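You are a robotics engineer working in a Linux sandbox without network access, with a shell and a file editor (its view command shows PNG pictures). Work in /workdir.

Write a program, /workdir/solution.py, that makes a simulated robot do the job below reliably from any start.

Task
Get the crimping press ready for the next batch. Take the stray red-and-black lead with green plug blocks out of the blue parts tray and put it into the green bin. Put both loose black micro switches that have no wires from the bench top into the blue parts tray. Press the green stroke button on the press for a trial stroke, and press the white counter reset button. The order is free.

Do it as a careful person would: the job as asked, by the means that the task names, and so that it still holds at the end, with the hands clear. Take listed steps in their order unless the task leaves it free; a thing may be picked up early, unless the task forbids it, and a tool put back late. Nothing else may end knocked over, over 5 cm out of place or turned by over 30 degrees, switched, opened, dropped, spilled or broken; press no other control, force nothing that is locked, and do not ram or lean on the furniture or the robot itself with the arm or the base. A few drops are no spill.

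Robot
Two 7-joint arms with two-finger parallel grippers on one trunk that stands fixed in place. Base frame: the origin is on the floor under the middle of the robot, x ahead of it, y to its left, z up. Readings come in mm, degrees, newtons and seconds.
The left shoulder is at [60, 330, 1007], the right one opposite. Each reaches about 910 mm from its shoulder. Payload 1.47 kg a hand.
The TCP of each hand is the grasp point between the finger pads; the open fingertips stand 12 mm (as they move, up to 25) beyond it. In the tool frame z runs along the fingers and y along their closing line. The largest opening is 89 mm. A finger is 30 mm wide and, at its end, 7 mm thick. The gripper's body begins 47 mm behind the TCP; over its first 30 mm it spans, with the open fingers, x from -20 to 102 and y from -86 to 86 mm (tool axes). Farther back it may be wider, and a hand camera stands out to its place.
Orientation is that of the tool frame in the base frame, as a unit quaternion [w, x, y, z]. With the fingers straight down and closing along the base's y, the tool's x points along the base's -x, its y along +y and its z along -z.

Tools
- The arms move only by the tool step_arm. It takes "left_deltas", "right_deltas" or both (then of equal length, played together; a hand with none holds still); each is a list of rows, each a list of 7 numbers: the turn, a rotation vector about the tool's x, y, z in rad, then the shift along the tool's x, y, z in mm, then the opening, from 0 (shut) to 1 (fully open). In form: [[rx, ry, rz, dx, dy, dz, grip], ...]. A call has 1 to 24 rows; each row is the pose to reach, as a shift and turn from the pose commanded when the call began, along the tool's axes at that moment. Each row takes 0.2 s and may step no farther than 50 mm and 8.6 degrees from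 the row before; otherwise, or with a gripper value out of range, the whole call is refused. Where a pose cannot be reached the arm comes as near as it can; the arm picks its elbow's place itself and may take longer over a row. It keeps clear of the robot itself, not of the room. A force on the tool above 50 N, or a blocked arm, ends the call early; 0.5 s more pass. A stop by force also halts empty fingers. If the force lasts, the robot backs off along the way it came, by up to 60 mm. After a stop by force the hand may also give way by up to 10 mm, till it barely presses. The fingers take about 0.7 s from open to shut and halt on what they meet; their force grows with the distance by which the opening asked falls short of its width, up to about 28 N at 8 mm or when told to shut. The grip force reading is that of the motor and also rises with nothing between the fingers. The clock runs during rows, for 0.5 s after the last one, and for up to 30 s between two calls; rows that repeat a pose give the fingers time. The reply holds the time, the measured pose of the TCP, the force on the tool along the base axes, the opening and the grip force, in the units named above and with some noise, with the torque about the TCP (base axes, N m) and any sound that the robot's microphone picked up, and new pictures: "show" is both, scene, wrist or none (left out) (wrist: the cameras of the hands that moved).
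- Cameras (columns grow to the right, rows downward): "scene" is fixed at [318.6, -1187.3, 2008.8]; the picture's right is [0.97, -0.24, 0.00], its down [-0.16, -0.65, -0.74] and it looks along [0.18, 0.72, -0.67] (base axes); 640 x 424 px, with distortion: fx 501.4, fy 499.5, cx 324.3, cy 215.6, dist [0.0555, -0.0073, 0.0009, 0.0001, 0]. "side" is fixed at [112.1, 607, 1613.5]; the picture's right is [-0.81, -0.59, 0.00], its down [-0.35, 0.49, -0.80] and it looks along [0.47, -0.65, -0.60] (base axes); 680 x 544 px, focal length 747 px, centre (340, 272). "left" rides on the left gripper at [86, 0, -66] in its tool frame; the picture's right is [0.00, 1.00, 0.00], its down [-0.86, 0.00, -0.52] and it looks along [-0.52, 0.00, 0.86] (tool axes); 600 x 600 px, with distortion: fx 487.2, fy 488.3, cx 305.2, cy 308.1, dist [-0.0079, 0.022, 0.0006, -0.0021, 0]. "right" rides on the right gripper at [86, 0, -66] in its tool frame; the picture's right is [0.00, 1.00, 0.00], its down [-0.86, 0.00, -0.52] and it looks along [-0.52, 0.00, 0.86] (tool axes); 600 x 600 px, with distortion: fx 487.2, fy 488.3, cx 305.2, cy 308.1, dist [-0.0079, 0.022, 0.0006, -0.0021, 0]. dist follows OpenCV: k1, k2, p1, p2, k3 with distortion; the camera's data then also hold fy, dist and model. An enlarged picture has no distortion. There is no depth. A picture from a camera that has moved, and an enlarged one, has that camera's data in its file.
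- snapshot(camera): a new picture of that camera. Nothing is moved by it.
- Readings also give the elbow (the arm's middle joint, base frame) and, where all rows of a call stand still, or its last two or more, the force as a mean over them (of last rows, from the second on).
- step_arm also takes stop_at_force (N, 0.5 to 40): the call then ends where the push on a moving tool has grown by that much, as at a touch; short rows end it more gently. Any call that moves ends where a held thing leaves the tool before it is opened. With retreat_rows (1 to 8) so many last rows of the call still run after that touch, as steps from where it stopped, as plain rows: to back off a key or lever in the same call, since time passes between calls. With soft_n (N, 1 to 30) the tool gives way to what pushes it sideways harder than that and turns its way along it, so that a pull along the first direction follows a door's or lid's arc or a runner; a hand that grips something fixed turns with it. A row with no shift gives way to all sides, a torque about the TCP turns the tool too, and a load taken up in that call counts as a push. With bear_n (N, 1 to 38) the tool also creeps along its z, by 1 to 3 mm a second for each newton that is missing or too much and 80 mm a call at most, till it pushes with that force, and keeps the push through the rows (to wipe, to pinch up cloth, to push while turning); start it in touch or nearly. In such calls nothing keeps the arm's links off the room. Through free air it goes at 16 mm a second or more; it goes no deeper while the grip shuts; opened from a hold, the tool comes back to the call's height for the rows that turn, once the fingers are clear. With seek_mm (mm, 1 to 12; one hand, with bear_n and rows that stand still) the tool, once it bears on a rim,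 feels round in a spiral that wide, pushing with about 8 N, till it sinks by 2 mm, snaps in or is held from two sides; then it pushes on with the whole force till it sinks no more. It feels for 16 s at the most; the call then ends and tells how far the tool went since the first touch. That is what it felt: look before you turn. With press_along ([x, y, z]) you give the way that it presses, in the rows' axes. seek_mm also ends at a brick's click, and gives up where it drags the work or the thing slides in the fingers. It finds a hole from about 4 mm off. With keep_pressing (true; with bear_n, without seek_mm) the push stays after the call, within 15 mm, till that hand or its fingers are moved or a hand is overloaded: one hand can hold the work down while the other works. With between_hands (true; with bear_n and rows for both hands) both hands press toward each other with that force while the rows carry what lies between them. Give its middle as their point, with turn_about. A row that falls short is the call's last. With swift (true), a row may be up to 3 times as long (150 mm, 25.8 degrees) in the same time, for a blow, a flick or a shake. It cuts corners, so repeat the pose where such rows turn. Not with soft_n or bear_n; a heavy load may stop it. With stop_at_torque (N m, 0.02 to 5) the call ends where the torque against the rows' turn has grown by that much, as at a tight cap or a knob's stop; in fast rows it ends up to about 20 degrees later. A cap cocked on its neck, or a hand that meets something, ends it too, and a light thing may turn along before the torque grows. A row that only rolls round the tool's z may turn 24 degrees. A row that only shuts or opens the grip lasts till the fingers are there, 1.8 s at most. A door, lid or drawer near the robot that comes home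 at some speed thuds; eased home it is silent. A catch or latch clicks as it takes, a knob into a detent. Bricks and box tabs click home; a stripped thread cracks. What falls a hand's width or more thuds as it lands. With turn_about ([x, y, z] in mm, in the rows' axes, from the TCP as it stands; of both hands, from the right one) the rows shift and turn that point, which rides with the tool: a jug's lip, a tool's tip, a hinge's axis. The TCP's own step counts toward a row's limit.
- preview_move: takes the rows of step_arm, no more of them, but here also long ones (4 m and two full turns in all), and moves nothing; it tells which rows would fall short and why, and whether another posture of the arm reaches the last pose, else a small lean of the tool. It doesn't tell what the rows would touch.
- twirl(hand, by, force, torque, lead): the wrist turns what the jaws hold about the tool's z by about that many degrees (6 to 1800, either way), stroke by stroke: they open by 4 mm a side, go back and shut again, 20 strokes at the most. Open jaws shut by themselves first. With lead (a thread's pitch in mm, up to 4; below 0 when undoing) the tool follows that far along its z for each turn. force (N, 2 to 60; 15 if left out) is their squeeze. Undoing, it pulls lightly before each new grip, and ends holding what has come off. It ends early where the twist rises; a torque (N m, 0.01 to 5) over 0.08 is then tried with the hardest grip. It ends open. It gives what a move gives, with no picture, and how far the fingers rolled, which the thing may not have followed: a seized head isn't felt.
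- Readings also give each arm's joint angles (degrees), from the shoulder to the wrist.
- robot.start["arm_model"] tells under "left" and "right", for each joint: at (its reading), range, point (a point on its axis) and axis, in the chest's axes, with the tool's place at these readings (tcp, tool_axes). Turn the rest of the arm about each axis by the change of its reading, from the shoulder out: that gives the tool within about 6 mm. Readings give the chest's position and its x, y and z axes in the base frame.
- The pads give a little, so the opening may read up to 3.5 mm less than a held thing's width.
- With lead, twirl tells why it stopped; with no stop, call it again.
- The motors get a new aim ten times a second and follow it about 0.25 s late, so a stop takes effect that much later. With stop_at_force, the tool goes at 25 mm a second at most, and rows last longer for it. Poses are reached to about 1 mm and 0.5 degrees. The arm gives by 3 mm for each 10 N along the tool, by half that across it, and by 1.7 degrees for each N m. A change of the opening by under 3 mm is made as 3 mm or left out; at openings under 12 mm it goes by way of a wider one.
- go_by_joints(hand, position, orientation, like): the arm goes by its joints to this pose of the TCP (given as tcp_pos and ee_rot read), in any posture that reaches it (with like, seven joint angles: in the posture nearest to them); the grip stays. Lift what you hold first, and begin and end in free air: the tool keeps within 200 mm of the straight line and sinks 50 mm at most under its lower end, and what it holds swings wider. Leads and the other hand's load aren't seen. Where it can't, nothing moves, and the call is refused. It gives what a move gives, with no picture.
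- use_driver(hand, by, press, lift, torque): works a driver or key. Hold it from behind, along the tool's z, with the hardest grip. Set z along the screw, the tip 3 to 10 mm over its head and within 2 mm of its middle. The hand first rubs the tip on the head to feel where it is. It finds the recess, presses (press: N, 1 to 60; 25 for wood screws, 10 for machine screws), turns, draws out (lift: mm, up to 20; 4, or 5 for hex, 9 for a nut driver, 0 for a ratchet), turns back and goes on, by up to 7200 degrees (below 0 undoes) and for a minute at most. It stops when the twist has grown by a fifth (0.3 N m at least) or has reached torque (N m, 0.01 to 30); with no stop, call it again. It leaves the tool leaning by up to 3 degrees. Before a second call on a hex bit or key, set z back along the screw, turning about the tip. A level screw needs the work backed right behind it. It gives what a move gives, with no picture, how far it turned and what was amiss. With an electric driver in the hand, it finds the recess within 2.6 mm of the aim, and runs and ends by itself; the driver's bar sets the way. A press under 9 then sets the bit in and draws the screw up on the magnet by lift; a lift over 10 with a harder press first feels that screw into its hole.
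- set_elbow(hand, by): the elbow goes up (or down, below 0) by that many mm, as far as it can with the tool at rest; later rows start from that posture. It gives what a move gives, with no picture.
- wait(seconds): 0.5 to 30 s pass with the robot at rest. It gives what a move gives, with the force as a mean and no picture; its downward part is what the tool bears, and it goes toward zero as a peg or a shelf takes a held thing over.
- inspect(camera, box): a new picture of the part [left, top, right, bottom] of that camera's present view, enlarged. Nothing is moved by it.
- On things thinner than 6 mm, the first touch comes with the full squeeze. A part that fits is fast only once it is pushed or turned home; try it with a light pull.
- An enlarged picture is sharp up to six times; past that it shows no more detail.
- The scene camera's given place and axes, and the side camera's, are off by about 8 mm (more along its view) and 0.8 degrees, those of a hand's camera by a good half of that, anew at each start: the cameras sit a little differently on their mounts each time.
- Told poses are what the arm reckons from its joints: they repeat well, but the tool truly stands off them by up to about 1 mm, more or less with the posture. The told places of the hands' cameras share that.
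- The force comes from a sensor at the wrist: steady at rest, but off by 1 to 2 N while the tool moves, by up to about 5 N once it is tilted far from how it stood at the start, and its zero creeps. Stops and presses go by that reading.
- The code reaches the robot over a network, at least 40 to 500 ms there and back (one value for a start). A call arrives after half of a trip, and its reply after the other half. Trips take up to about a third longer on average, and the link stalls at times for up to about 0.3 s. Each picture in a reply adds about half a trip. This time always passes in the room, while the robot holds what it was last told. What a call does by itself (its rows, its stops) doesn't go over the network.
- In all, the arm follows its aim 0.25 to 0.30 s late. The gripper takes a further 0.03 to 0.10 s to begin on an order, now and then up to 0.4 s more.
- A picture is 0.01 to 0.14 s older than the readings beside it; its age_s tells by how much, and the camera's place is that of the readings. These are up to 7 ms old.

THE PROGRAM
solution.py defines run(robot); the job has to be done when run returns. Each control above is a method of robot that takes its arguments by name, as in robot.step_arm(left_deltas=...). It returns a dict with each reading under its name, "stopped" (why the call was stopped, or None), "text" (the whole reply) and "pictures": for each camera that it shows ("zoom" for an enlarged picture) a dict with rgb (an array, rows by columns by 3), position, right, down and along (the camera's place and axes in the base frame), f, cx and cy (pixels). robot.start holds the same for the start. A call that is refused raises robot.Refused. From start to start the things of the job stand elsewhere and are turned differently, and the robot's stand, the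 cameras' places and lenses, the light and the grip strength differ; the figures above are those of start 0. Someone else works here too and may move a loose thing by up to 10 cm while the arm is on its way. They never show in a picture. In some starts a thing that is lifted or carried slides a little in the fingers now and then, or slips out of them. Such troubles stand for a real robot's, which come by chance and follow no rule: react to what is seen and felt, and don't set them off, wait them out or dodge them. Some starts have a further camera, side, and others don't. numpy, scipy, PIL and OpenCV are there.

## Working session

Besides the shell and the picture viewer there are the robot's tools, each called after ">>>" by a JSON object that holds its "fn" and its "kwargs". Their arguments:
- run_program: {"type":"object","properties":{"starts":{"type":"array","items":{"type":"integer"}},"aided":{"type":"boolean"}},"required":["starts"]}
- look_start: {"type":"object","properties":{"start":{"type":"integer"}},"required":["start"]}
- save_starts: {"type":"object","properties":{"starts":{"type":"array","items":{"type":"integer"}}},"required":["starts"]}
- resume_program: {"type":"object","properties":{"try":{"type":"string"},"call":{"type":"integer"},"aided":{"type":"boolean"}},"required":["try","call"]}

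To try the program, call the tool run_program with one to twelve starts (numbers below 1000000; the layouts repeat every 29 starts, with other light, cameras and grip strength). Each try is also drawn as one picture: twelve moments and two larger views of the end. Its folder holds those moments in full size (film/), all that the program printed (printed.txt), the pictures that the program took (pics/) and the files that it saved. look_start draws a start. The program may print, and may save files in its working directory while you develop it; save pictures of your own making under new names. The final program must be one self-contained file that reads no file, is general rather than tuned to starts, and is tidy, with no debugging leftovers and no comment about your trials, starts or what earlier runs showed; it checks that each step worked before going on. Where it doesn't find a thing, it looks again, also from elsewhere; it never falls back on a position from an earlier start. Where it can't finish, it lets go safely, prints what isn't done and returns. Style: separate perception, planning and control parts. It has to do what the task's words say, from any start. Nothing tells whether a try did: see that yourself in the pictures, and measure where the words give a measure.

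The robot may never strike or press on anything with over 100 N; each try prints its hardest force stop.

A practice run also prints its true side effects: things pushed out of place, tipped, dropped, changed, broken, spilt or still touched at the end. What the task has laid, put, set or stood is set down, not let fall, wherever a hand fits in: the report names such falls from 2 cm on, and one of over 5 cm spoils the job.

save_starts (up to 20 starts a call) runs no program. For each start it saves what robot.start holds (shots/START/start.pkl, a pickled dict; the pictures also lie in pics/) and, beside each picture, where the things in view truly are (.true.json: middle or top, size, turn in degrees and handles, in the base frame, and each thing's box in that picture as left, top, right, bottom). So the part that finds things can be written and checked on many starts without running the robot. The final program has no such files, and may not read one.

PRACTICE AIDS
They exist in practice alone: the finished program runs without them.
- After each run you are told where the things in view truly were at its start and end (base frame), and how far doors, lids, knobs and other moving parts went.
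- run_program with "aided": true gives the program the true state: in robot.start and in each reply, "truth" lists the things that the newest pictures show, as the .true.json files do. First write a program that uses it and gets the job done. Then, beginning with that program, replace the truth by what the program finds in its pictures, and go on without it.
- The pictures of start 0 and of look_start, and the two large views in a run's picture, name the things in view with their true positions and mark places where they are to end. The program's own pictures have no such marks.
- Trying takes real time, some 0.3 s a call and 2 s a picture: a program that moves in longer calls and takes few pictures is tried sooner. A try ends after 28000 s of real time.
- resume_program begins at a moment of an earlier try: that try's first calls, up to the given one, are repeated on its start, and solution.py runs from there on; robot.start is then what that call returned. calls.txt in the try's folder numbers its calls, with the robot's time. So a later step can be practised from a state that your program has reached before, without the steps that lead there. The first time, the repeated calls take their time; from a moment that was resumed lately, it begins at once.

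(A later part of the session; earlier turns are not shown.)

```bash
cd /workdir && cat src/10_geometry.py src/20_models.py src/45_containers.py src/55_lead.py
```

```text
"""Get the crimping press ready for the next batch.

The left hand runs a trial stroke and resets the counter. The right hand moves the
stray lead from the blue tray to the green bin, and the two loose micro switches
from the bench to the tray. Everything is found with the hand cameras.

Lengths are in mm, angles in radians and forces in N, all in the base frame.
"""
from contextlib import suppress
from copy import copy
from dataclasses import dataclass, field, replace
from functools import lru_cache
from itertools import combinations, product

import cv2
import numpy as np
from scipy import ndimage, optimize
from scipy.spatial.transform import Rotation


# ======================================================================================
# Geometry
# ======================================================================================

UP = np.array([0.0, 0.0, 1.0])
rad = np.radians


def unit(v):
    return v / np.linalg.norm(v, axis=-1, keepdims=True)


def wrap(angle):
    return (angle + np.pi) % (2 * np.pi) - np.pi


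def heading(yaw):
    return np.array([np.cos(yaw), np.sin(yaw), 0.0])


def yaw_of(v):
    return np.arctan2(v[1], v[0])


def at_height(point, z):
    return np.array([point[0], point[1], z], float)


def turned(vector):
    return Rotation.from_rotvec(vector).as_matrix()


def turned_about_z(yaw):
    c, s = np.cos(yaw), np.sin(yaw)
    return np.array([[c, -s, 0.0], [s, c, 0.0], [0.0, 0.0, 1.0]])


@dataclass
class Placement:
    """Where an upright thing stands: the origin of its model and its turn about z."""
    origin: np.ndarray
    yaw: float

    def to_base(self, points):
        return np.asarray(points, float) @ turned_about_z(self.yaw).T + self.origin

    def to_local(self, points):
        return (np.asarray(points, float) - self.origin) @ turned_about_z(self.yaw)


@dataclass
class Pose:
    """A tool pose. With the fingers down, the camera is on the side `yaw`; then the
    fingers swing toward the level vector `lean`, by its length."""
    position: np.ndarray
    yaw: float
    lean: np.ndarray = field(default_factory=lambda: np.zeros(3))

    @property
    def axes(self):
        return turned(np.cross(self.lean, UP)) @ turned_about_z(self.yaw) @ np.diag([1.0, -1.0, -1.0])

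    @staticmethod
    def from_axes(position, axes):
        level = at_height(axes[:, 2], 0.0)
        sine = np.linalg.norm(level)
        lean = level / max(sine, 1e-9) * np.arctan2(sine, -axes[2, 2])
        return Pose(np.asarray(position, float), yaw_of(turned(np.cross(UP, lean)) @ axes[:, 0]), lean)

    def shifted(self, shift):
        return replace(self, position=self.position + shift)

    def backed(self, distance):
        return self.shifted(-distance * self.axes[:, 2])


# ======================================================================================
# Models of the hand and of the things in the cell
# ======================================================================================

FULL_OPENING = 89.0
CAMERA_ON_TOOL = np.array([86.0, 0.0, -66.0])
CAMERA_SQUINT = rad(31.0)            # between the camera's axis and the fingers
FINGER_HALF_WIDTH, FINGER_THICKNESS = 16.5, 7.0
WRIST_BEHIND_TOOL, WRIST_OFFSET, WRIST_REACH = 247.0, 76.0, 641.0
ROLL_LIMIT = rad(155)
REST_PLACE = np.array([300.0, 0.0, 150.0])                   # of the tool, from the shoulder
REST_POSTURE = [0.0, -31.0, 0.0, 114.0, 0.0, 97.0, 0.0]      # joint angles in degrees
GIVE = 0.3                           # of the arm along the tool, in mm for each newton


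def tip_length(opening):
    """How far the fingertips stand beyond the TCP; the fingers swing on 55 mm links."""
    return np.sqrt(55.0 ** 2 - (opening / 2 - 9.0) ** 2) - 30.0


def finger_boxes(opening):
    """Pads, finger backs, links and knuckles, as pairs of corners in the tool frame."""
    tip, gap = tip_length(opening), opening / 2
    one_side = [((-FINGER_HALF_WIDTH, gap, tip - 42), (FINGER_HALF_WIDTH, gap + FINGER_THICKNESS, tip)),
                ((-10, gap, tip - 42), (10, gap + 13, tip - 10)),
                ((-14, gap * 0.7, -50), (14, gap + 22, tip - 38)),
                ((-7, 30, -55 - 0.6 * gap), (7, 53 + 0.8 * gap, tip - 56))]
    return [np.array(box, float) * [1, side, 1] for box in one_side for side in (1, -1)]


HAND_BODY = [np.array(box, float) for box in (
    ((-27, -53, -85), (29, 53, -47)), ((-39, -53, -157), (38, 53, -85)),
    ((-58, -22, -122), (-33, 22, -84)), ((-45, -56, -290), (45, 45, -157)),
    ((38, -6, -128), (80, 6, -95)), ((74, -14, -100), (100, 14, -68)), ((90, -14, -100), (111, 14, -78)))]


def corners(box):
    return np.array(list(product(*np.transpose(box))))


def rounded_outline(half_x, half_y, radius, z):
    return [(sx * (half_x - radius + radius * np.cos(a)), sy * (half_y - radius + radius * np.sin(a)), z)
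            for sx, sy in product((1, -1), repeat=2) for a in rad([0, 30, 60, 90])]


@dataclass(frozen=True)
class Container:
    """An open box with its long side along x and its origin on the bench under its middle.
    Sizes are half lengths. `play` is how far it may stand off its known place without harm."""
    rim: tuple
    foot: tuple
    inside: tuple
    corner: float
    height: float
    floor: float
    play: float

    @property
    def outline(self):
        return np.array(rounded_outline(*self.rim, self.corner, self.height)
                        + rounded_outline(*self.foot, self.corner, 0.0))

    @property
    def walls(self):
        (x, y), (inner_x, inner_y) = self.rim, self.inside
        pair = (((inner_x, -y, 0), (x + 2, y, self.height)), ((-x, inner_y, 0), (x, y + 2, self.height)))
        return [np.array(box, float) * [side, side, 1] for box in pair for side in (1, -1)]

    def holds(self, placement, points, margin=0.0):
        return np.all(np.abs(placement.to_local(points)[..., :2]) < np.array(self.rim) - margin, axis=-1)


BIN = Container(rim=(115.5, 73), foot=(111, 69), inside=(106, 68), corner=5, height=125, floor=4, play=5.5)
TRAY = Container(rim=(182, 131), foot=(163, 112), inside=(165, 114), corner=15, height=80, floor=65, play=13)

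# The press has its origin in the stroke button, x into the machine and y to the left.
PRESS_HEIGHT = 378.0                 # of the buttons over the press's foot
BUTTON_HEIGHT = 5.0                  # of a button's face over its middle
RESET_PROUD = 2.7                    # how far the reset button's disc stands before that middle
STROKE_DIAMETER, RESET_DIAMETER, KNOB_DISTANCE = 22.0, 13.0, 101.0
COUNTER_WINDOW = ((-14.0, 30.0), (22.0, 41.0))
PRESS_BOXES = [np.array(box, float) for box in (
    ((-35, -70, -378), (420, 160, 95)),          # frame, head and flywheel
    ((-75, -100, -378), (0, 450, -290)),         # foot and feed
    ((-55, -20, -378), (0, 200, -90)),           # applicator
    ((-40, -215, -378), (-5, 0, -290)),          # spent carrier strip
    ((-105, 200, -378), (0, 480, 300)),          # strip guide
    ((-70, -190, 222), (-10, 395, 522)),         # terminal reel, in three steps
    ((-70, -148, 122), (-10, 353, 622)),
    ((-70, -48, 80), (-10, 253, 665)))]

WORK_AREA = np.array([(-245.0, -740.0), (190.0, -110.0)])    # the bench beside the press

FERRITE_LENGTH, FERRITE_RADIUS, RED_WIRE_SPAN = 29.0, 7.0, 147.0

# A micro switch has its origin in the body, x toward the lever and y along the body.
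SWITCH_BODY, SWITCH_RADIUS = np.array([11.5, 20.3, 6.5]), 20.0
SWITCH_HOLES, HOLE_RADIUS = ((-1.85, 4.8), (-1.85, -4.8)), 1.15
SLEEVE_TIPS = np.array([(-14.7, 7.4, 0.0), (-14.7, -0.7, 0.0)])
SWITCH_PARTS = (                     # middle, size, turn about z, brightness
    ((0.0, 0.0, 0.0), SWITCH_BODY, 0.0, 130),
    ((-10.2, 7.4, 0.0), (9.0, 3.0, 3.8), 0.0, 60),
    ((-10.2, -0.7, 0.0), (9.0, 3.0, 3.8), 0.0, 60),
    ((-7.8, -8.0, 0.0), (4.1, 0.9, 3.5), 0.0, 255),
    ((9.05, 0.15, 0.0), (0.8, 18.9, 4.0), rad(-17.3), 255))
SWITCH_RESTS = [turned([angle, 0.0, 0.0]) for angle in rad([0, 180, 90, -90])]


# ======================================================================================
# Perception: bench, tray and bin
# ======================================================================================

def bench_level(points, expected):
    """The bench's height: the lowest dense layer among triangulated details."""
    heights = points[np.abs(points[:, 2] - expected) < 25, 2]
    if len(heights) < 25:
        return None
    layer = heights[np.abs(heights - np.median(heights)) < 9]
    return float(np.percentile(layer, 17))


def fit_container(view, model, mask, level):
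    """The placement at which a container's outline fits a blob of its colour, as
    (placement, share of the outline that was seen and fits), or None.

    Blob and model are compared by how far they extend in each direction of the picture.
    Directions in which the picture's border or the fingers cut the blob are left out."""
    cut = cv2.dilate(np.pad(view.hidden[2:-2, 2:-2], 2, constant_values=True).astype(np.uint8), np.ones((5, 5)))
    hull = cv2.convexHull(cv2.findNonZero(mask.astype(np.uint8)))[:, 0]
    angles = np.linspace(0, 2 * np.pi, 72, endpoint=False)
    directions = np.array([np.cos(angles), np.sin(angles)])
    outermost = hull[np.argmax(hull @ directions, axis=0)]
    extent = np.max(hull @ directions, axis=0) + 0.5
    whole = cut[outermost[:, 1], outermost[:, 0]] == 0
    if whole.sum() < 18:
        return None
    outline = model.outline

    def misfit(guess):
        pixels = view.project(Placement(at_height(guess, level), guess[2] / 100).to_base(outline))
        beyond = np.max(pixels @ directions, axis=0) - extent
        return np.where(whole, beyond, np.minimum(beyond, 0))

    middle = view.on_level(hull.mean(0), level + model.height / 2)
    fits = [optimize.least_squares(misfit, [middle[0], middle[1], 100 * yaw], loss="soft_l1", max_nfev=40)
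            for yaw in rad([0, 45, 90, 135])]
    best = min(fits, key=lambda fit: fit.cost)
    best = optimize.least_squares(misfit, best.x, loss="cauchy", f_scale=1.5)
    fitting = whole & (np.abs(best.fun) < 4)
    if fitting.sum() < 0.75 * whole.sum() or best.fun.min() < -25:
        return None
    return Placement(at_height(best.x, level), best.x[2] / 100), fitting.mean()


def colour_mask(view, model):
    mask = is_blue(view.rgb) if model is TRAY else is_green(view.rgb) & ~is_plug(view.rgb)
    return cv2.morphologyEx((mask & ~view.hidden).astype(np.uint8), cv2.MORPH_OPEN, np.ones((3, 3), np.uint8))


def find_container(views, model, level):
    """The tray's or the bin's placement, from the views that agree with the fullest one, or None."""
    fits = []
    for view in views:
        joined = cv2.morphologyEx(colour_mask(view, model), cv2.MORPH_CLOSE, np.ones((7, 7), np.uint8))
        fits += [fit for _, _, blob in blobs(joined, 4000)[:3]
                 if (fit := fit_container(view, model, blob, level)) is not None and fit[1] > 0.38]
    if not fits:
        return None
    best, _ = max(fits, key=lambda fit: fit[1])
    offsets = np.array([[*(other.origin - best.origin), 50 * wrap(2 * (other.yaw - best.yaw))] for other, _ in fits])
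    weights = [share ** 2 for _, share in fits] * (np.linalg.norm(offsets, axis=1) < 12)
    offset = np.average(offsets, axis=0, weights=weights)
    return Placement(best.origin + offset[:3], best.yaw + offset[3] / 100)


def silhouette(view, model, placement, margin):
    """Where a container that is wider by `margin` would hide the picture."""
    outline = model.outline + margin * np.sign(model.outline) * [1, 1, 0]
    return filled_hull(view.rgb.shape[:2], view.project(placement.to_base(outline))) > 0


def is_still_there(view, model, placement):
    """Whether a container's colour ends where it should, as far as a close view shows its rim."""
    mask = colour_mask(view, model)
    deep, inner, outer, far = (silhouette(view, model, placement, margin)
                               for margin in (-model.play - 6, -model.play, model.play, model.play + 8))
    rim, beside = mask[inner & ~deep & ~view.hidden], mask[far & ~outer & ~view.hidden]
    return rim.sum() >= 0.55 * rim.size - 200 and beside.sum() <= 0.1 * beside.size + 200


@dataclass
class Cell:
    """What is known of the bench: the press, the bench's height and the containers."""
    press: Placement
    level: float
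    places: dict = field(default_factory=dict)

    @property
    def bench(self):
        return Placement(at_height(self.press.origin, self.level), self.press.yaw)

    @property
    def obstacles(self):
        return [(self.press, PRESS_BOXES)] + [(placement, model.walls) for model, placement in self.places.items()]

    def holder(self, point):
        """The container that a point lies over, or None."""
        return next((model for model, placement in self.places.items() if model.holds(placement, point)), None)

    def floor_under(self, point):
        holder = self.holder(point)
        return self.level + (holder.floor if holder else 0.0)

    def resting_place(self, view, pixel, height):
        """Where a thing is that is seen at a pixel and rests `height` over the bench or a container's floor."""
        for model in self.places:
            point = view.on_level(pixel, self.level + model.floor + height)
            if self.holder(point) is model:
                return point
        return view.on_level(pixel, self.level + height)

    def bench_view(self, view):
        """The view with the containers counted among what hides the bench."""
        masked = copy(view)
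        masked.hidden = np.any([view.hidden] + [silhouette(view, *container, 3.0)
                                                for container in self.places.items()], axis=0)
        return masked

    def is_near_work(self, points, margin=150.0):
        local = self.bench.to_local(points)[..., :2]
        return np.all((local > WORK_AREA[0] - [0, margin]) & (local < WORK_AREA[1] + margin), axis=-1)


# ======================================================================================
# Perception: the lead
# ======================================================================================

@dataclass
class Lead:
    """A lead, placed by the ferrite in its middle, whose axis is the model's x."""
    ferrite: Placement
    likeness: float
    outline: np.ndarray          # points of its red wire and plugs


def is_red_wire(rgb):
    """A thin wire pales in blur and glare, so where one is expected a faint red is enough."""
    return purity(rgb, 0) > 0.22


def ferrite_scores(edges, red, pitch, yaw):
    """How much each cell of a plan looks like the middle of a ferrite that lies along `yaw`:
    edges along the axis between two end faces, and red wire at both ends."""
    along, across, _ = np.moveaxis(Plan(np.zeros(3), 24, pitch).points @ turned_about_z(yaw), -1, 0)
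    past_end, across = np.abs(along) - FERRITE_LENGTH / 2, np.abs(across)
    lengthwise = -(edges @ np.float32([np.cos(2 * yaw), np.sin(2 * yaw)]))
    ends = [averaged(red, (side * along > 0) & (np.abs(past_end - 3) < 3) & (across < 6)) for side in (1, -1)]
    return np.minimum(np.minimum(*ends) / 0.22, 1) * (
        averaged(lengthwise, (past_end < -2) & (across < FERRITE_RADIUS + 1.5))
        - 0.4 * averaged(lengthwise, (np.abs(past_end) < 1.5) & (across < FERRITE_RADIUS))
        - 0.6 * averaged(red, (past_end < -2) & (across < 4)))


def lead_outline(view, ferrite):
    """Points of the red wire and the green plugs that hang together with a ferrite."""
    plan = Plan(ferrite, 120, 1.0)
    rgb = view.laid_out(plan)
    coloured = (is_red_wire(rgb) | is_plug(rgb)) & (view.sees(plan.points) > 0)
    _, labels = cv2.connectedComponents(cv2.dilate(coloured.astype(np.uint8), plan.disc(34)))
    return np.vstack([ferrite, plan.points[coloured & (labels == labels[plan.middle, plan.middle])][::5]])


def leads_near(view, centre, reach):
    """The leads whose ferrites lie around `centre` and at its height, the plainest first."""
    plan = Plan(centre, reach + 24, 0.8)
    rgb, seen = view.laid_out(plan), view.sees(plan.points)
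    edges, red = edge_field(rgb, 0.6) * seen[..., None], is_red_wire(rgb) * seen
    best = np.max([ferrite_scores(edges, red, plan.pitch, yaw) for yaw in rad(np.arange(0, 180, 6))], axis=0)
    peaks = (best > 0.42) & (best >= cv2.dilate(best, plan.disc(40)))
    grain = averaged(edges, plan.disc(15))
    leads = [Lead(Placement(point, yaw_of(-direction) / 2), score, lead_outline(view, point))
             for point, direction, score in zip(plan.points[peaks], grain[peaks], best[peaks])]
    return sorted(leads, key=lambda lead: -lead.likeness)


def lead_again(view, lead):
    """The lead as the view from over it places it, or None if it is gone or turned."""
    return next((again for again in leads_near(view, lead.ferrite.origin, 12)
                 if abs(np.sin(again.ferrite.yaw - lead.ferrite.yaw)) < 0.25), None)


def is_ferrite(view, spot):
    """Whether what lies at a spot on the bench is a lead's ferrite."""
    centre = spot + FERRITE_RADIUS * UP
    return any(np.linalg.norm(lead.ferrite.origin - centre) < 12 for lead in leads_near(view, centre, 14))


def leads_in(view, cell, height=None):
    """All leads in a picture, taken to rest on what is under them or to be at a height over the bench."""
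    leads = []
    for pixel, _, _ in blobs(cv2.dilate((is_red(view.rgb) & ~view.hidden).astype(np.uint8), np.ones((15, 15))), 700):
        centre = (cell.resting_place(view, pixel, FERRITE_RADIUS) if height is None
                  else view.on_level(pixel, cell.level + height))
        if cell.is_near_work(centre):
            leads += leads_near(view, centre, 70)
    return leads


def bench_leads(views, cell):
    """The places of the ferrites that lie outside the containers."""
    places = [lead.ferrite.origin for view in views for lead in leads_in(view, cell)]
    return [place for place in places if cell.holder(place) is None]


def stray_ferrite(views, cell, others, heights):
    """The place of the ferrite that is none of the `others`, or None. It is looked for at each
    of the heights, and counts as resting unless the views together place it higher, as on a rim."""
    seen = [(view, lead, height) for view, height in product(views, heights) for lead in leads_in(view, cell, height)
            if all(off_ray(view, lead.ferrite.origin, other) > 20 for other in others)]
    seen.sort(key=lambda sighting: -sighting[1].likeness)
    agreed = []
    for (view_a, a, _), (view_b, b, _) in combinations(seen, 2):
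        if unit(a.ferrite.origin - view_a.origin) @ unit(b.ferrite.origin - view_b.origin) < np.cos(rad(15)):
            point, _ = triangulate([view_a, view_b], [a.ferrite.origin, b.ferrite.origin])
            witnesses = {view for view, lead, _ in seen if off_ray(view, lead.ferrite.origin, point) < 3}
            agreed.append((len(witnesses), point))
    support, point = max(agreed, key=lambda option: option[0], default=(0, None))
    if support >= 2 and point[2] < cell.level + BIN.height + 30:
        resting = cell.floor_under(point) + FERRITE_RADIUS
        return point if point[2] > resting + 12 else at_height(point, resting)
    return next((lead.ferrite.origin for _, lead, height in seen if height is None), None)


def lies_in_bin(view, placement):
    """Whether a view from over the bin shows a lead's red wire at about its whole length on the
    floor, and none of it high on the walls."""
    pixels = np.argwhere(is_red_wire(view.rgb) & ~view.hidden)[:, ::-1]
    red = view.on_level(pixels, placement.origin[2] + BIN.floor + FERRITE_RADIUS)
    low, high = (red[BIN.holds(placement, red, margin)] for margin in (-8.0, -15.0))
    if len(low) < 60 or len(high) > len(low) + 4:
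        return False
    return 2 * cv2.minEnclosingCircle(low[:, :2].astype(np.float32))[1] > 0.72 * RED_WIRE_SPAN
```

```bash
cd /workdir && cat src/30_camera.py src/50_switches.py
```

```text
# ======================================================================================
# Perception: cameras
# ======================================================================================

class View:
    """A picture and its camera. `mount` is the camera's error on the hand: a shift and a
    rotation vector in the camera's own axes."""

    def __init__(self, picture, mount=np.zeros(6)):
        self.picture = picture
        self.rgb = np.ascontiguousarray(picture["rgb"])
        told = np.column_stack([picture["right"], picture["down"], picture["along"]])
        self.origin = np.asarray(picture["position"], float) + told @ mount[:3]
        self.axes = told @ turned(mount[3:])
        self.focal = np.array([picture["f"], picture.get("fy", picture["f"])], float)
        self.centre = np.array([picture["cx"], picture["cy"]], float)
        self.distortion = np.asarray(picture.get("dist", np.zeros(5)), float)
        self.size = np.array(self.rgb.shape[1::-1])
        self.hidden = np.zeros(self.rgb.shape[:2], bool)

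    def remounted(self, mount):
        view = View(self.picture, mount)
        view.hidden = self.hidden
        return view

    def _distorted(self, flat):
        k1, k2, p1, p2, k3 = self.distortion
        x, y = flat[..., 0], flat[..., 1]
        r2 = np.minimum(x * x + y * y, 2.0)
        gain = 1 + r2 * (k1 + r2 * (k2 + r2 * k3))
        return np.stack([x * gain + 2 * p1 * x * y + p2 * (r2 + 2 * x * x),
                         y * gain + 2 * p2 * x * y + p1 * (r2 + 2 * y * y)], -1)

    def project(self, points):
        local = (np.asarray(points, float) - self.origin) @ self.axes
        flat = local[..., :2] / np.maximum(local[..., 2:], 1.0)
        return self._distorted(flat) * self.focal + self.centre - 0.5

    def rays(self, pixels):
        seen = (np.asarray(pixels, float) + 0.5 - self.centre) / self.focal
        flat = seen
        for _ in range(4):
            flat = flat + seen - self._distorted(flat)
        return unit(np.concatenate([flat, np.ones_like(flat[..., :1])], -1) @ self.axes.T)

    def on_level(self, pixels, z):
        rays = self.rays(pixels)
        return self.origin + rays * (z - self.origin[2]) / rays[..., 2:]

    def shows(self, points, margin=0):
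        pixels = self.project(points)
        return np.all((pixels >= margin) & (pixels < self.size - margin), axis=-1)

    def sample(self, image, points):
        """The values of an image of this view at a two-dimensional array of points."""
        pixels = self.project(points).astype(np.float32)
        return cv2.remap(image, pixels[..., 0], pixels[..., 1], cv2.INTER_LINEAR, borderMode=cv2.BORDER_REPLICATE)

    def sees(self, points):
        """1 where points are in the picture and not behind the fingers, else 0."""
        return self.shows(points, 3) * self.sample((~self.hidden).astype(np.float32), points)

    def smoothly_sampled(self, points, pitch):
        """The picture at points `pitch` apart, smoothed as far as they are coarser than it."""
        pixels_per_step = self.focal[0] * pitch / np.linalg.norm(points.mean((0, 1)) - self.origin)
        return self.sample(cv2.GaussianBlur(self.rgb.astype(np.float32), (0, 0), 0.4 * pixels_per_step), points)

    def laid_out(self, plan):
        return self.smoothly_sampled(plan.points, plan.pitch)


class Plan:
    """A square, level grid on which pictures are laid out as seen from above."""

    def __init__(self, centre, half_width, pitch):
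        self.centre, self.pitch = np.asarray(centre, float), pitch
        self.middle = int(round(half_width / pitch))
        cells = np.arange(2 * self.middle + 1)
        self.points = self.to_base(np.stack(np.meshgrid(cells, cells), -1))

    def to_base(self, cells):
        level = (np.asarray(cells, float) - self.middle) * self.pitch
        return self.centre + np.concatenate([level, np.zeros_like(level[..., :1])], -1)

    def to_cells(self, points):
        return (np.asarray(points, float) - self.centre)[..., :2] / self.pitch + self.middle

    def disc(self, diameter):
        size = int(round(diameter / self.pitch)) | 1
        return cv2.getStructuringElement(cv2.MORPH_ELLIPSE, (size, size))


def filled_hull(shape, pixels):
    mask = np.zeros(shape, np.uint8)
    return cv2.fillConvexPoly(mask, cv2.convexHull(np.round(np.clip(pixels, -9000, 9000)).astype(np.int32)), 1)


def meeting_points(origins_a, rays_a, origins_b, rays_b):
    """Where pairs of rays come closest, and by how much they miss each other."""
    normal = np.cross(rays_a, rays_b)
    square = np.maximum(np.sum(normal * normal, -1, keepdims=True), 1e-9)
    between = origins_b - origins_a
    along_a = np.sum(np.cross(between, rays_b) * normal, -1, keepdims=True) / square
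    along_b = np.sum(np.cross(between, rays_a) * normal, -1, keepdims=True) / square
    middle = (origins_a + along_a * rays_a + origins_b + along_b * rays_b) / 2
    return middle, np.sum(between * normal, -1) / np.sqrt(square[..., 0])


def off_ray(view, through, point):
    """How far a point lies off the ray from a view through another point."""
    return np.linalg.norm(np.cross(unit(through - view.origin), point - view.origin))


def triangulate(views, points):
    """The point nearest to the rays from each view through its own point, and the worst miss."""
    rays = [unit(point - view.origin) for view, point in zip(views, points)]
    across = [np.eye(3) - np.outer(ray, ray) for ray in rays]
    best = np.linalg.lstsq(sum(across), sum(a @ v.origin for a, v in zip(across, views)), rcond=None)[0]
    return best, max(np.linalg.norm(a @ (best - v.origin)) for a, v in zip(across, views))


def details(view, axes):
    """Rays to the details of a picture, and their descriptors. The picture is first turned to
    look along common axes, so that details compare well between views."""
    focal, half = 520.0, 440
    middle = view.axes[:, 2] @ axes

    def rays(pixels):
        flat = (pixels - half) / focal + middle[:2] / middle[2]
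        return np.concatenate([flat, np.ones_like(flat[..., :1])], -1) @ axes.T

    cells = np.arange(2 * half)
    points = view.origin + 500 * rays(np.stack(np.meshgrid(cells, cells), -1))
    grey = view.sample(cv2.cvtColor(view.rgb, cv2.COLOR_RGB2GRAY), points)
    grey = (255 * np.sqrt(grey / 255)).astype(np.uint8)
    sift = cv2.SIFT_create(nfeatures=3000, contrastThreshold=0.008)
    found = {p.pt: p for p in sift.detect(grey, view.shows(points, 12).astype(np.uint8))}.values()
    for point in found:
        point.angle = 0
    found, descriptors = sift.compute(grey, list(found))
    return unit(rays(np.reshape([p.pt for p in found], (-1, 2)) - 0.25)), descriptors


def matched_rays(views, axes):
    """For each pair of views, the two views and their rays to the same details."""
    seen = [(view, *details(view, axes)) for view in views]
    for (view_a, rays_a, marks_a), (view_b, rays_b, marks_b) in combinations(seen, 2):
        if min(len(rays_a), len(rays_b)) < 10:
            continue
        pairs = [(best.queryIdx, best.trainIdx)
                 for best, second in cv2.BFMatcher().knnMatch(marks_a, marks_b, k=2)
                 if best.distance < 0.7 * second.distance]
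        if len(pairs) >= 8:
            first, second = np.transpose(pairs)
            yield (view_a, rays_a[first]), (view_b, rays_b[second])


def calibrate(pictures, facing):
    """The mount error of a hand camera that makes the rays to matched details meet, and the
    places of those details. The pictures all look roughly along `facing`."""
    right = unit(np.cross([0.0, 1.0, 0.0], facing))
    axes = np.column_stack([right, np.cross(facing, right), facing])
    matches = list(matched_rays([View(picture) for picture in pictures], axes))
    if not matches:
        return np.zeros(6), np.zeros((0, 3))
    sides = [(np.array([view.origin for view, rays in side for _ in rays]),
              np.array([view.axes for view, rays in side for _ in rays]),
              np.vstack([rays @ view.axes for view, rays in side])) for side in zip(*matches)]
    counts = np.array([len(rays) for (_, rays), _ in matches])
    weight = np.repeat(np.minimum(1.0, np.sqrt(30 / counts)), counts)

    def rays(mount):
        for origins, cameras, local in sides:
            yield origins + cameras @ mount[:3]
            yield np.einsum("nij,nj->ni", cameras, local @ turned(mount[3:]).T)

    spread = np.array([3.0, 3.0, 3.0, 0.005, 0.005, 0.005])
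    mount = np.zeros(6)
    for gate in (20.0, 4.0, 1.5):
        origins_a, rays_a, origins_b, rays_b = rays(mount)
        points, miss = meeting_points(origins_a, rays_a, origins_b, rays_b)
        depth = np.sum((points - origins_a) * rays_a, -1)
        keep = (np.abs(miss) < gate) & (depth > 150) & (depth < 800)
        keep &= np.linalg.norm(np.cross(rays_a, rays_b), axis=1) > 0.12

        def residuals(scaled):
            miss = meeting_points(*rays(scaled * spread))[1][keep]
            return np.concatenate([2 * weight[keep] * miss / np.sqrt(1 + np.abs(miss) / (gate / 4)), scaled])

        mount = optimize.least_squares(residuals, mount / spread).x * spread
    return mount, meeting_points(*rays(mount))[0][keep]


# ======================================================================================
# Perception: micro switches
# ======================================================================================

FINE_PITCH = 0.4


def edge_field(rgb, pitch):
    """The edges of an image as two channels: the cosine and sine of twice their direction,
    scaled by how sharp they are. Grey against green counts as much as dark against bright."""
    logs = np.log(rgb.astype(np.float32) + 15)
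    tint = logs[..., 1] - (logs[..., 0] + logs[..., 2]) / 2
    doubled, energy = 0, 0.16 ** 2
    for channel, gain, blur in ((logs.mean(-1), 1.0, 0.6), (tint, 2.2, 1.0)):
        smooth = cv2.GaussianBlur(channel, (0, 0), blur)
        dx, dy = (cv2.Sobel(smooth, cv2.CV_32F, *order, scale=gain / (8 * pitch)) for order in ((1, 0), (0, 1)))
        doubled, energy = doubled + np.dstack([dx * dx - dy * dy, 2 * dx * dy]), energy + dx * dx + dy * dy
    return doubled / energy[..., None]


def correlation(edges, model):
    """How well a model's edges fit at each place. The model is first balanced over the
    directions, so that a bundle of parallel wires scores nothing."""
    strength = np.linalg.norm(model, axis=-1, keepdims=True)
    balanced = model - strength * model.sum((0, 1)) / strength.sum()
    return cv2.matchTemplate(edges, balanced, cv2.TM_CCORR) / np.sum(balanced * model)


@lru_cache(maxsize=None)
def switch_faces():
    """The model's faces as (corners, normal, brightness, holes, middle of their part)."""
    faces = []
    angles = np.linspace(0, 2 * np.pi, 12, endpoint=False)
    ring = HOLE_RADIUS * np.column_stack([np.cos(angles), np.sin(angles), 0 * angles])
    for (middle, size, yaw, brightness), axis, side in product(SWITCH_PARTS, range(3), (1, -1)):
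        square = np.roll([(side, 1, 1), (side, 1, -1), (side, -1, -1), (side, -1, 1)], axis, axis=1)
        outline = Placement(np.array(middle), yaw).to_base(square * np.array(size) / 2)
        holes = [ring + [*hole, outline[0, 2]] for hole in SWITCH_HOLES if size is SWITCH_BODY and axis == 2]
        faces.append((outline, side * turned_about_z(yaw)[:, axis], brightness, holes, middle))
    return faces


def drawn_switch(axes, sight):
    """The edges of a switch with the given axes, as laid out on a level plan through its middle
    from the direction `sight`."""
    fine, half = 3, int(SWITCH_RADIUS / FINE_PITCH)
    image = np.full((fine * (2 * half + 1),) * 2 + (3,), (85, 110, 85), np.uint8)
    flatten = axes.T @ np.array([[1.0, 0.0], [0.0, 1.0], -sight[:2] / sight[2]]) * fine / FINE_PITCH
    toward = sight @ axes

    def fill(outline, brightness):
        cells = np.round(16 * (outline @ flatten + (len(image) - 1) / 2)).astype(np.int32)
        cv2.fillConvexPoly(image, cells, (brightness,) * 3, shift=4)

    def nearness(face):
        x, y, _ = face[4]
        return np.sign(x) * toward[0], y * toward[1]

    facing = [face for face in switch_faces() if face[1] @ toward > 0]
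    for outline, normal, brightness, holes, _ in sorted(facing, key=nearness):
        fill(outline, brightness * (0.4 + 0.6 * abs(normal @ axes[2])))
        for hole in holes:
            fill(hole, 10)
    return edge_field(cv2.resize(image, None, fx=1 / fine, fy=1 / fine, interpolation=cv2.INTER_AREA), FINE_PITCH)


@dataclass
class Switch:
    centre: np.ndarray
    axes: np.ndarray
    likeness: float
    wiring: float = 1.0

    @property
    def stands_on_end(self):
        return abs(self.axes[2, 2]) < 0.5

    @property
    def is_bare(self):
        return self.wiring < 0.35

    @property
    def may_be_loose(self):
        """Behind the raised sleeves of one that stands on end, other wires may pass for its own."""
        return self.likeness > 0.44 and (self.is_bare or self.stands_on_end)

    def agrees_with(self, other):
        turn = Rotation.from_matrix(self.axes.T @ other.axes).magnitude()
        return turn < rad(12) and np.linalg.norm(self.centre - other.centre) < 6

    @property
    def points(self):
        return np.vstack([face[0] for face in switch_faces()]) @ self.axes.T + self.centre


def is_loose(sightings):
    """Whether agreeing sightings from different sides are enough to show that a switch has no wires."""
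    bare = sum(switch.is_bare for switch in sightings)
    return bare >= 2 or (bare == 1 and len(sightings) >= 3)


def resting_height(axes):
    return np.abs(axes[2]) @ SWITCH_BODY / 2


def match_switches(view, spot, reach, poses):
    """For each of the model's poses, its best match within `reach` of a spot on the bench."""
    fields = {}
    for axes in poses:
        height = round(resting_height(axes), 1)
        if height not in fields:
            plan = Plan(spot + height * UP, reach + SWITCH_RADIUS, FINE_PITCH)
            fields[height] = plan, edge_field(view.laid_out(plan), FINE_PITCH) * view.sees(plan.points)[..., None]
        plan, edges = fields[height]
        model = drawn_switch(axes, unit(view.origin - plan.centre))
        scores = correlation(edges, model)
        _, best, _, cell = cv2.minMaxLoc(scores)
        yield Switch(plan.to_base(np.add(cell, len(model) // 2)), axes, best)


def wiring(view, switch):
    """How plainly a wire runs on from the sleeve that shows the least of one: 0 to 1."""
    along, across = np.meshgrid(np.arange(-2.0, 9.0, FINE_PITCH), np.arange(-4.0, 4.1, FINE_PITCH))
    outward = -switch.axes[:, 0]
    sideways = unit(np.cross(outward, view.origin - switch.centre))
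    traces = []
    for tip in SLEEVE_TIPS @ switch.axes.T + switch.centre:
        points = tip + along[..., None] * outward + across[..., None] * sideways
        lengthwise = -edge_field(view.smoothly_sampled(points, FINE_PITCH), FINE_PITCH)[..., 0]
        lengthwise[view.sees(points) == 0] = 1.0
        fan = (np.abs(across) < 1.5 + 0.3 * along) * np.maximum(lengthwise, 0)
        traces.append(fan.max(0)[(along[0] > 1.5) & (along[0] < 5.5)].mean())
    return float(min(traces))


def refined(view, switch, level, reach):
    """The best match that is shifted and turned only a little from the given one."""
    turns = [turned_about_z(yaw) @ switch.axes for yaw in rad(np.arange(-8, 9, 2))]
    return max(match_switches(view, at_height(switch.centre, level), reach, turns), key=lambda match: match.likeness)


def switches_near(view, spot, reach, rests=SWITCH_RESTS):
    """The switches that a close view shows around a spot on the bench, the plainest first."""
    poses = [turned_about_z(yaw) @ rest for rest in rests for yaw in rad(np.arange(0, 360, 6))]
    found = []
    for rough in sorted(match_switches(view, spot, reach, poses), key=lambda match: -match.likeness):
        if rough.likeness > 0.33 and all(np.linalg.norm((rough.centre - other.centre)[:2]) > 11 for other in found):
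            switch = refined(view, rough, spot[2], reach=2.0)
            found.append(replace(switch, wiring=wiring(view, switch)))
    return found


def switch_again(view, switch, level):
    """The switch as the view from over it places it, or None if it is gone.
    It is taken to be where it was if the view does not show enough of that place."""
    if view.sees(switch.points[None]).mean() < 0.7:
        return switch
    again = refined(view, switch, level, reach=6.0)
    return again if again.likeness > 0.3 else None


def busy_spots(views, cell):
    """Spots on the bench where every view shows edges of many directions, as on a switch.
    Those that lie alone and have no colour come first."""
    plan = Plan(cell.bench.to_base([*np.mean(WORK_AREA, axis=0), 3.0]), 400, 1.0)
    disc = plan.disc(21)
    busy, colour, count = np.full(plan.points.shape[:2], np.inf, np.float32), 0, 0
    for view in views:
        rgb, seen = view.laid_out(plan), cell.bench_view(view).sees(plan.points)
        edges = edge_field(rgb, 0.6) * seen[..., None]
        mixed = averaged(np.linalg.norm(edges, axis=-1), disc) - np.linalg.norm(averaged(edges, disc), axis=-1)
        whole = averaged(seen, disc) > 0.9
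        busy, count = np.where(whole, np.minimum(busy, mixed), busy), count + whole
        colour = np.maximum(colour, averaged((is_red(rgb) | is_plug(rgb)) * seen, disc))
    busy = cv2.GaussianBlur(np.nan_to_num(busy, posinf=0.0), (0, 0), 2.0)
    peaks = (busy > 0.08) & (busy >= cv2.dilate(busy, plan.disc(21))) & cell.is_near_work(plan.points, 0.0)
    doubt = (averaged(busy, plan.disc(71)) + 0.03) / (busy + 1e-3) + 10 * colour + 0.15 * (count < 2)
    return list(plan.points[peaks][np.argsort(doubt[peaks])] - 3 * UP)


class Clutter:
    """What lies on the bench around a switch: wires count a little, other switches a lot."""

    def __init__(self, view, switch, level):
        self.plan = plan = Plan(at_height(switch.centre, level + 3), 55, FINE_PITCH)
        shape = plan.points.shape[:2]
        own = filled_hull(shape, plan.to_cells(view.on_level(view.project(switch.points), plan.centre[2])))
        edges = np.linalg.norm(edge_field(view.laid_out(plan), FINE_PITCH), axis=-1)
        self.wires = edges * view.sees(plan.points) * (cv2.dilate(own, plan.disc(3)) == 0)
        solid = np.zeros(shape, np.uint8)
        for other in switches_near(view, at_height(switch.centre, level), 38, SWITCH_RESTS[:2]):
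            if np.linalg.norm((other.centre - switch.centre)[:2]) > 12 and other.likeness > 0.38:
                for part in np.split(other.points, len(SWITCH_PARTS)):
                    solid |= filled_hull(shape, plan.to_cells(part))
        self.solid = np.clip(1 - ndimage.distance_transform_edt(1 - solid) * FINE_PITCH / 4, 0, 1) * solid.max()

    def cost(self, points):
        columns, rows = np.clip(np.round(self.plan.to_cells(points)), 0, 2 * self.plan.middle).astype(int).T
        return 10 * self.wires[rows, columns].mean() + 9 * self.solid[rows, columns].max()
```

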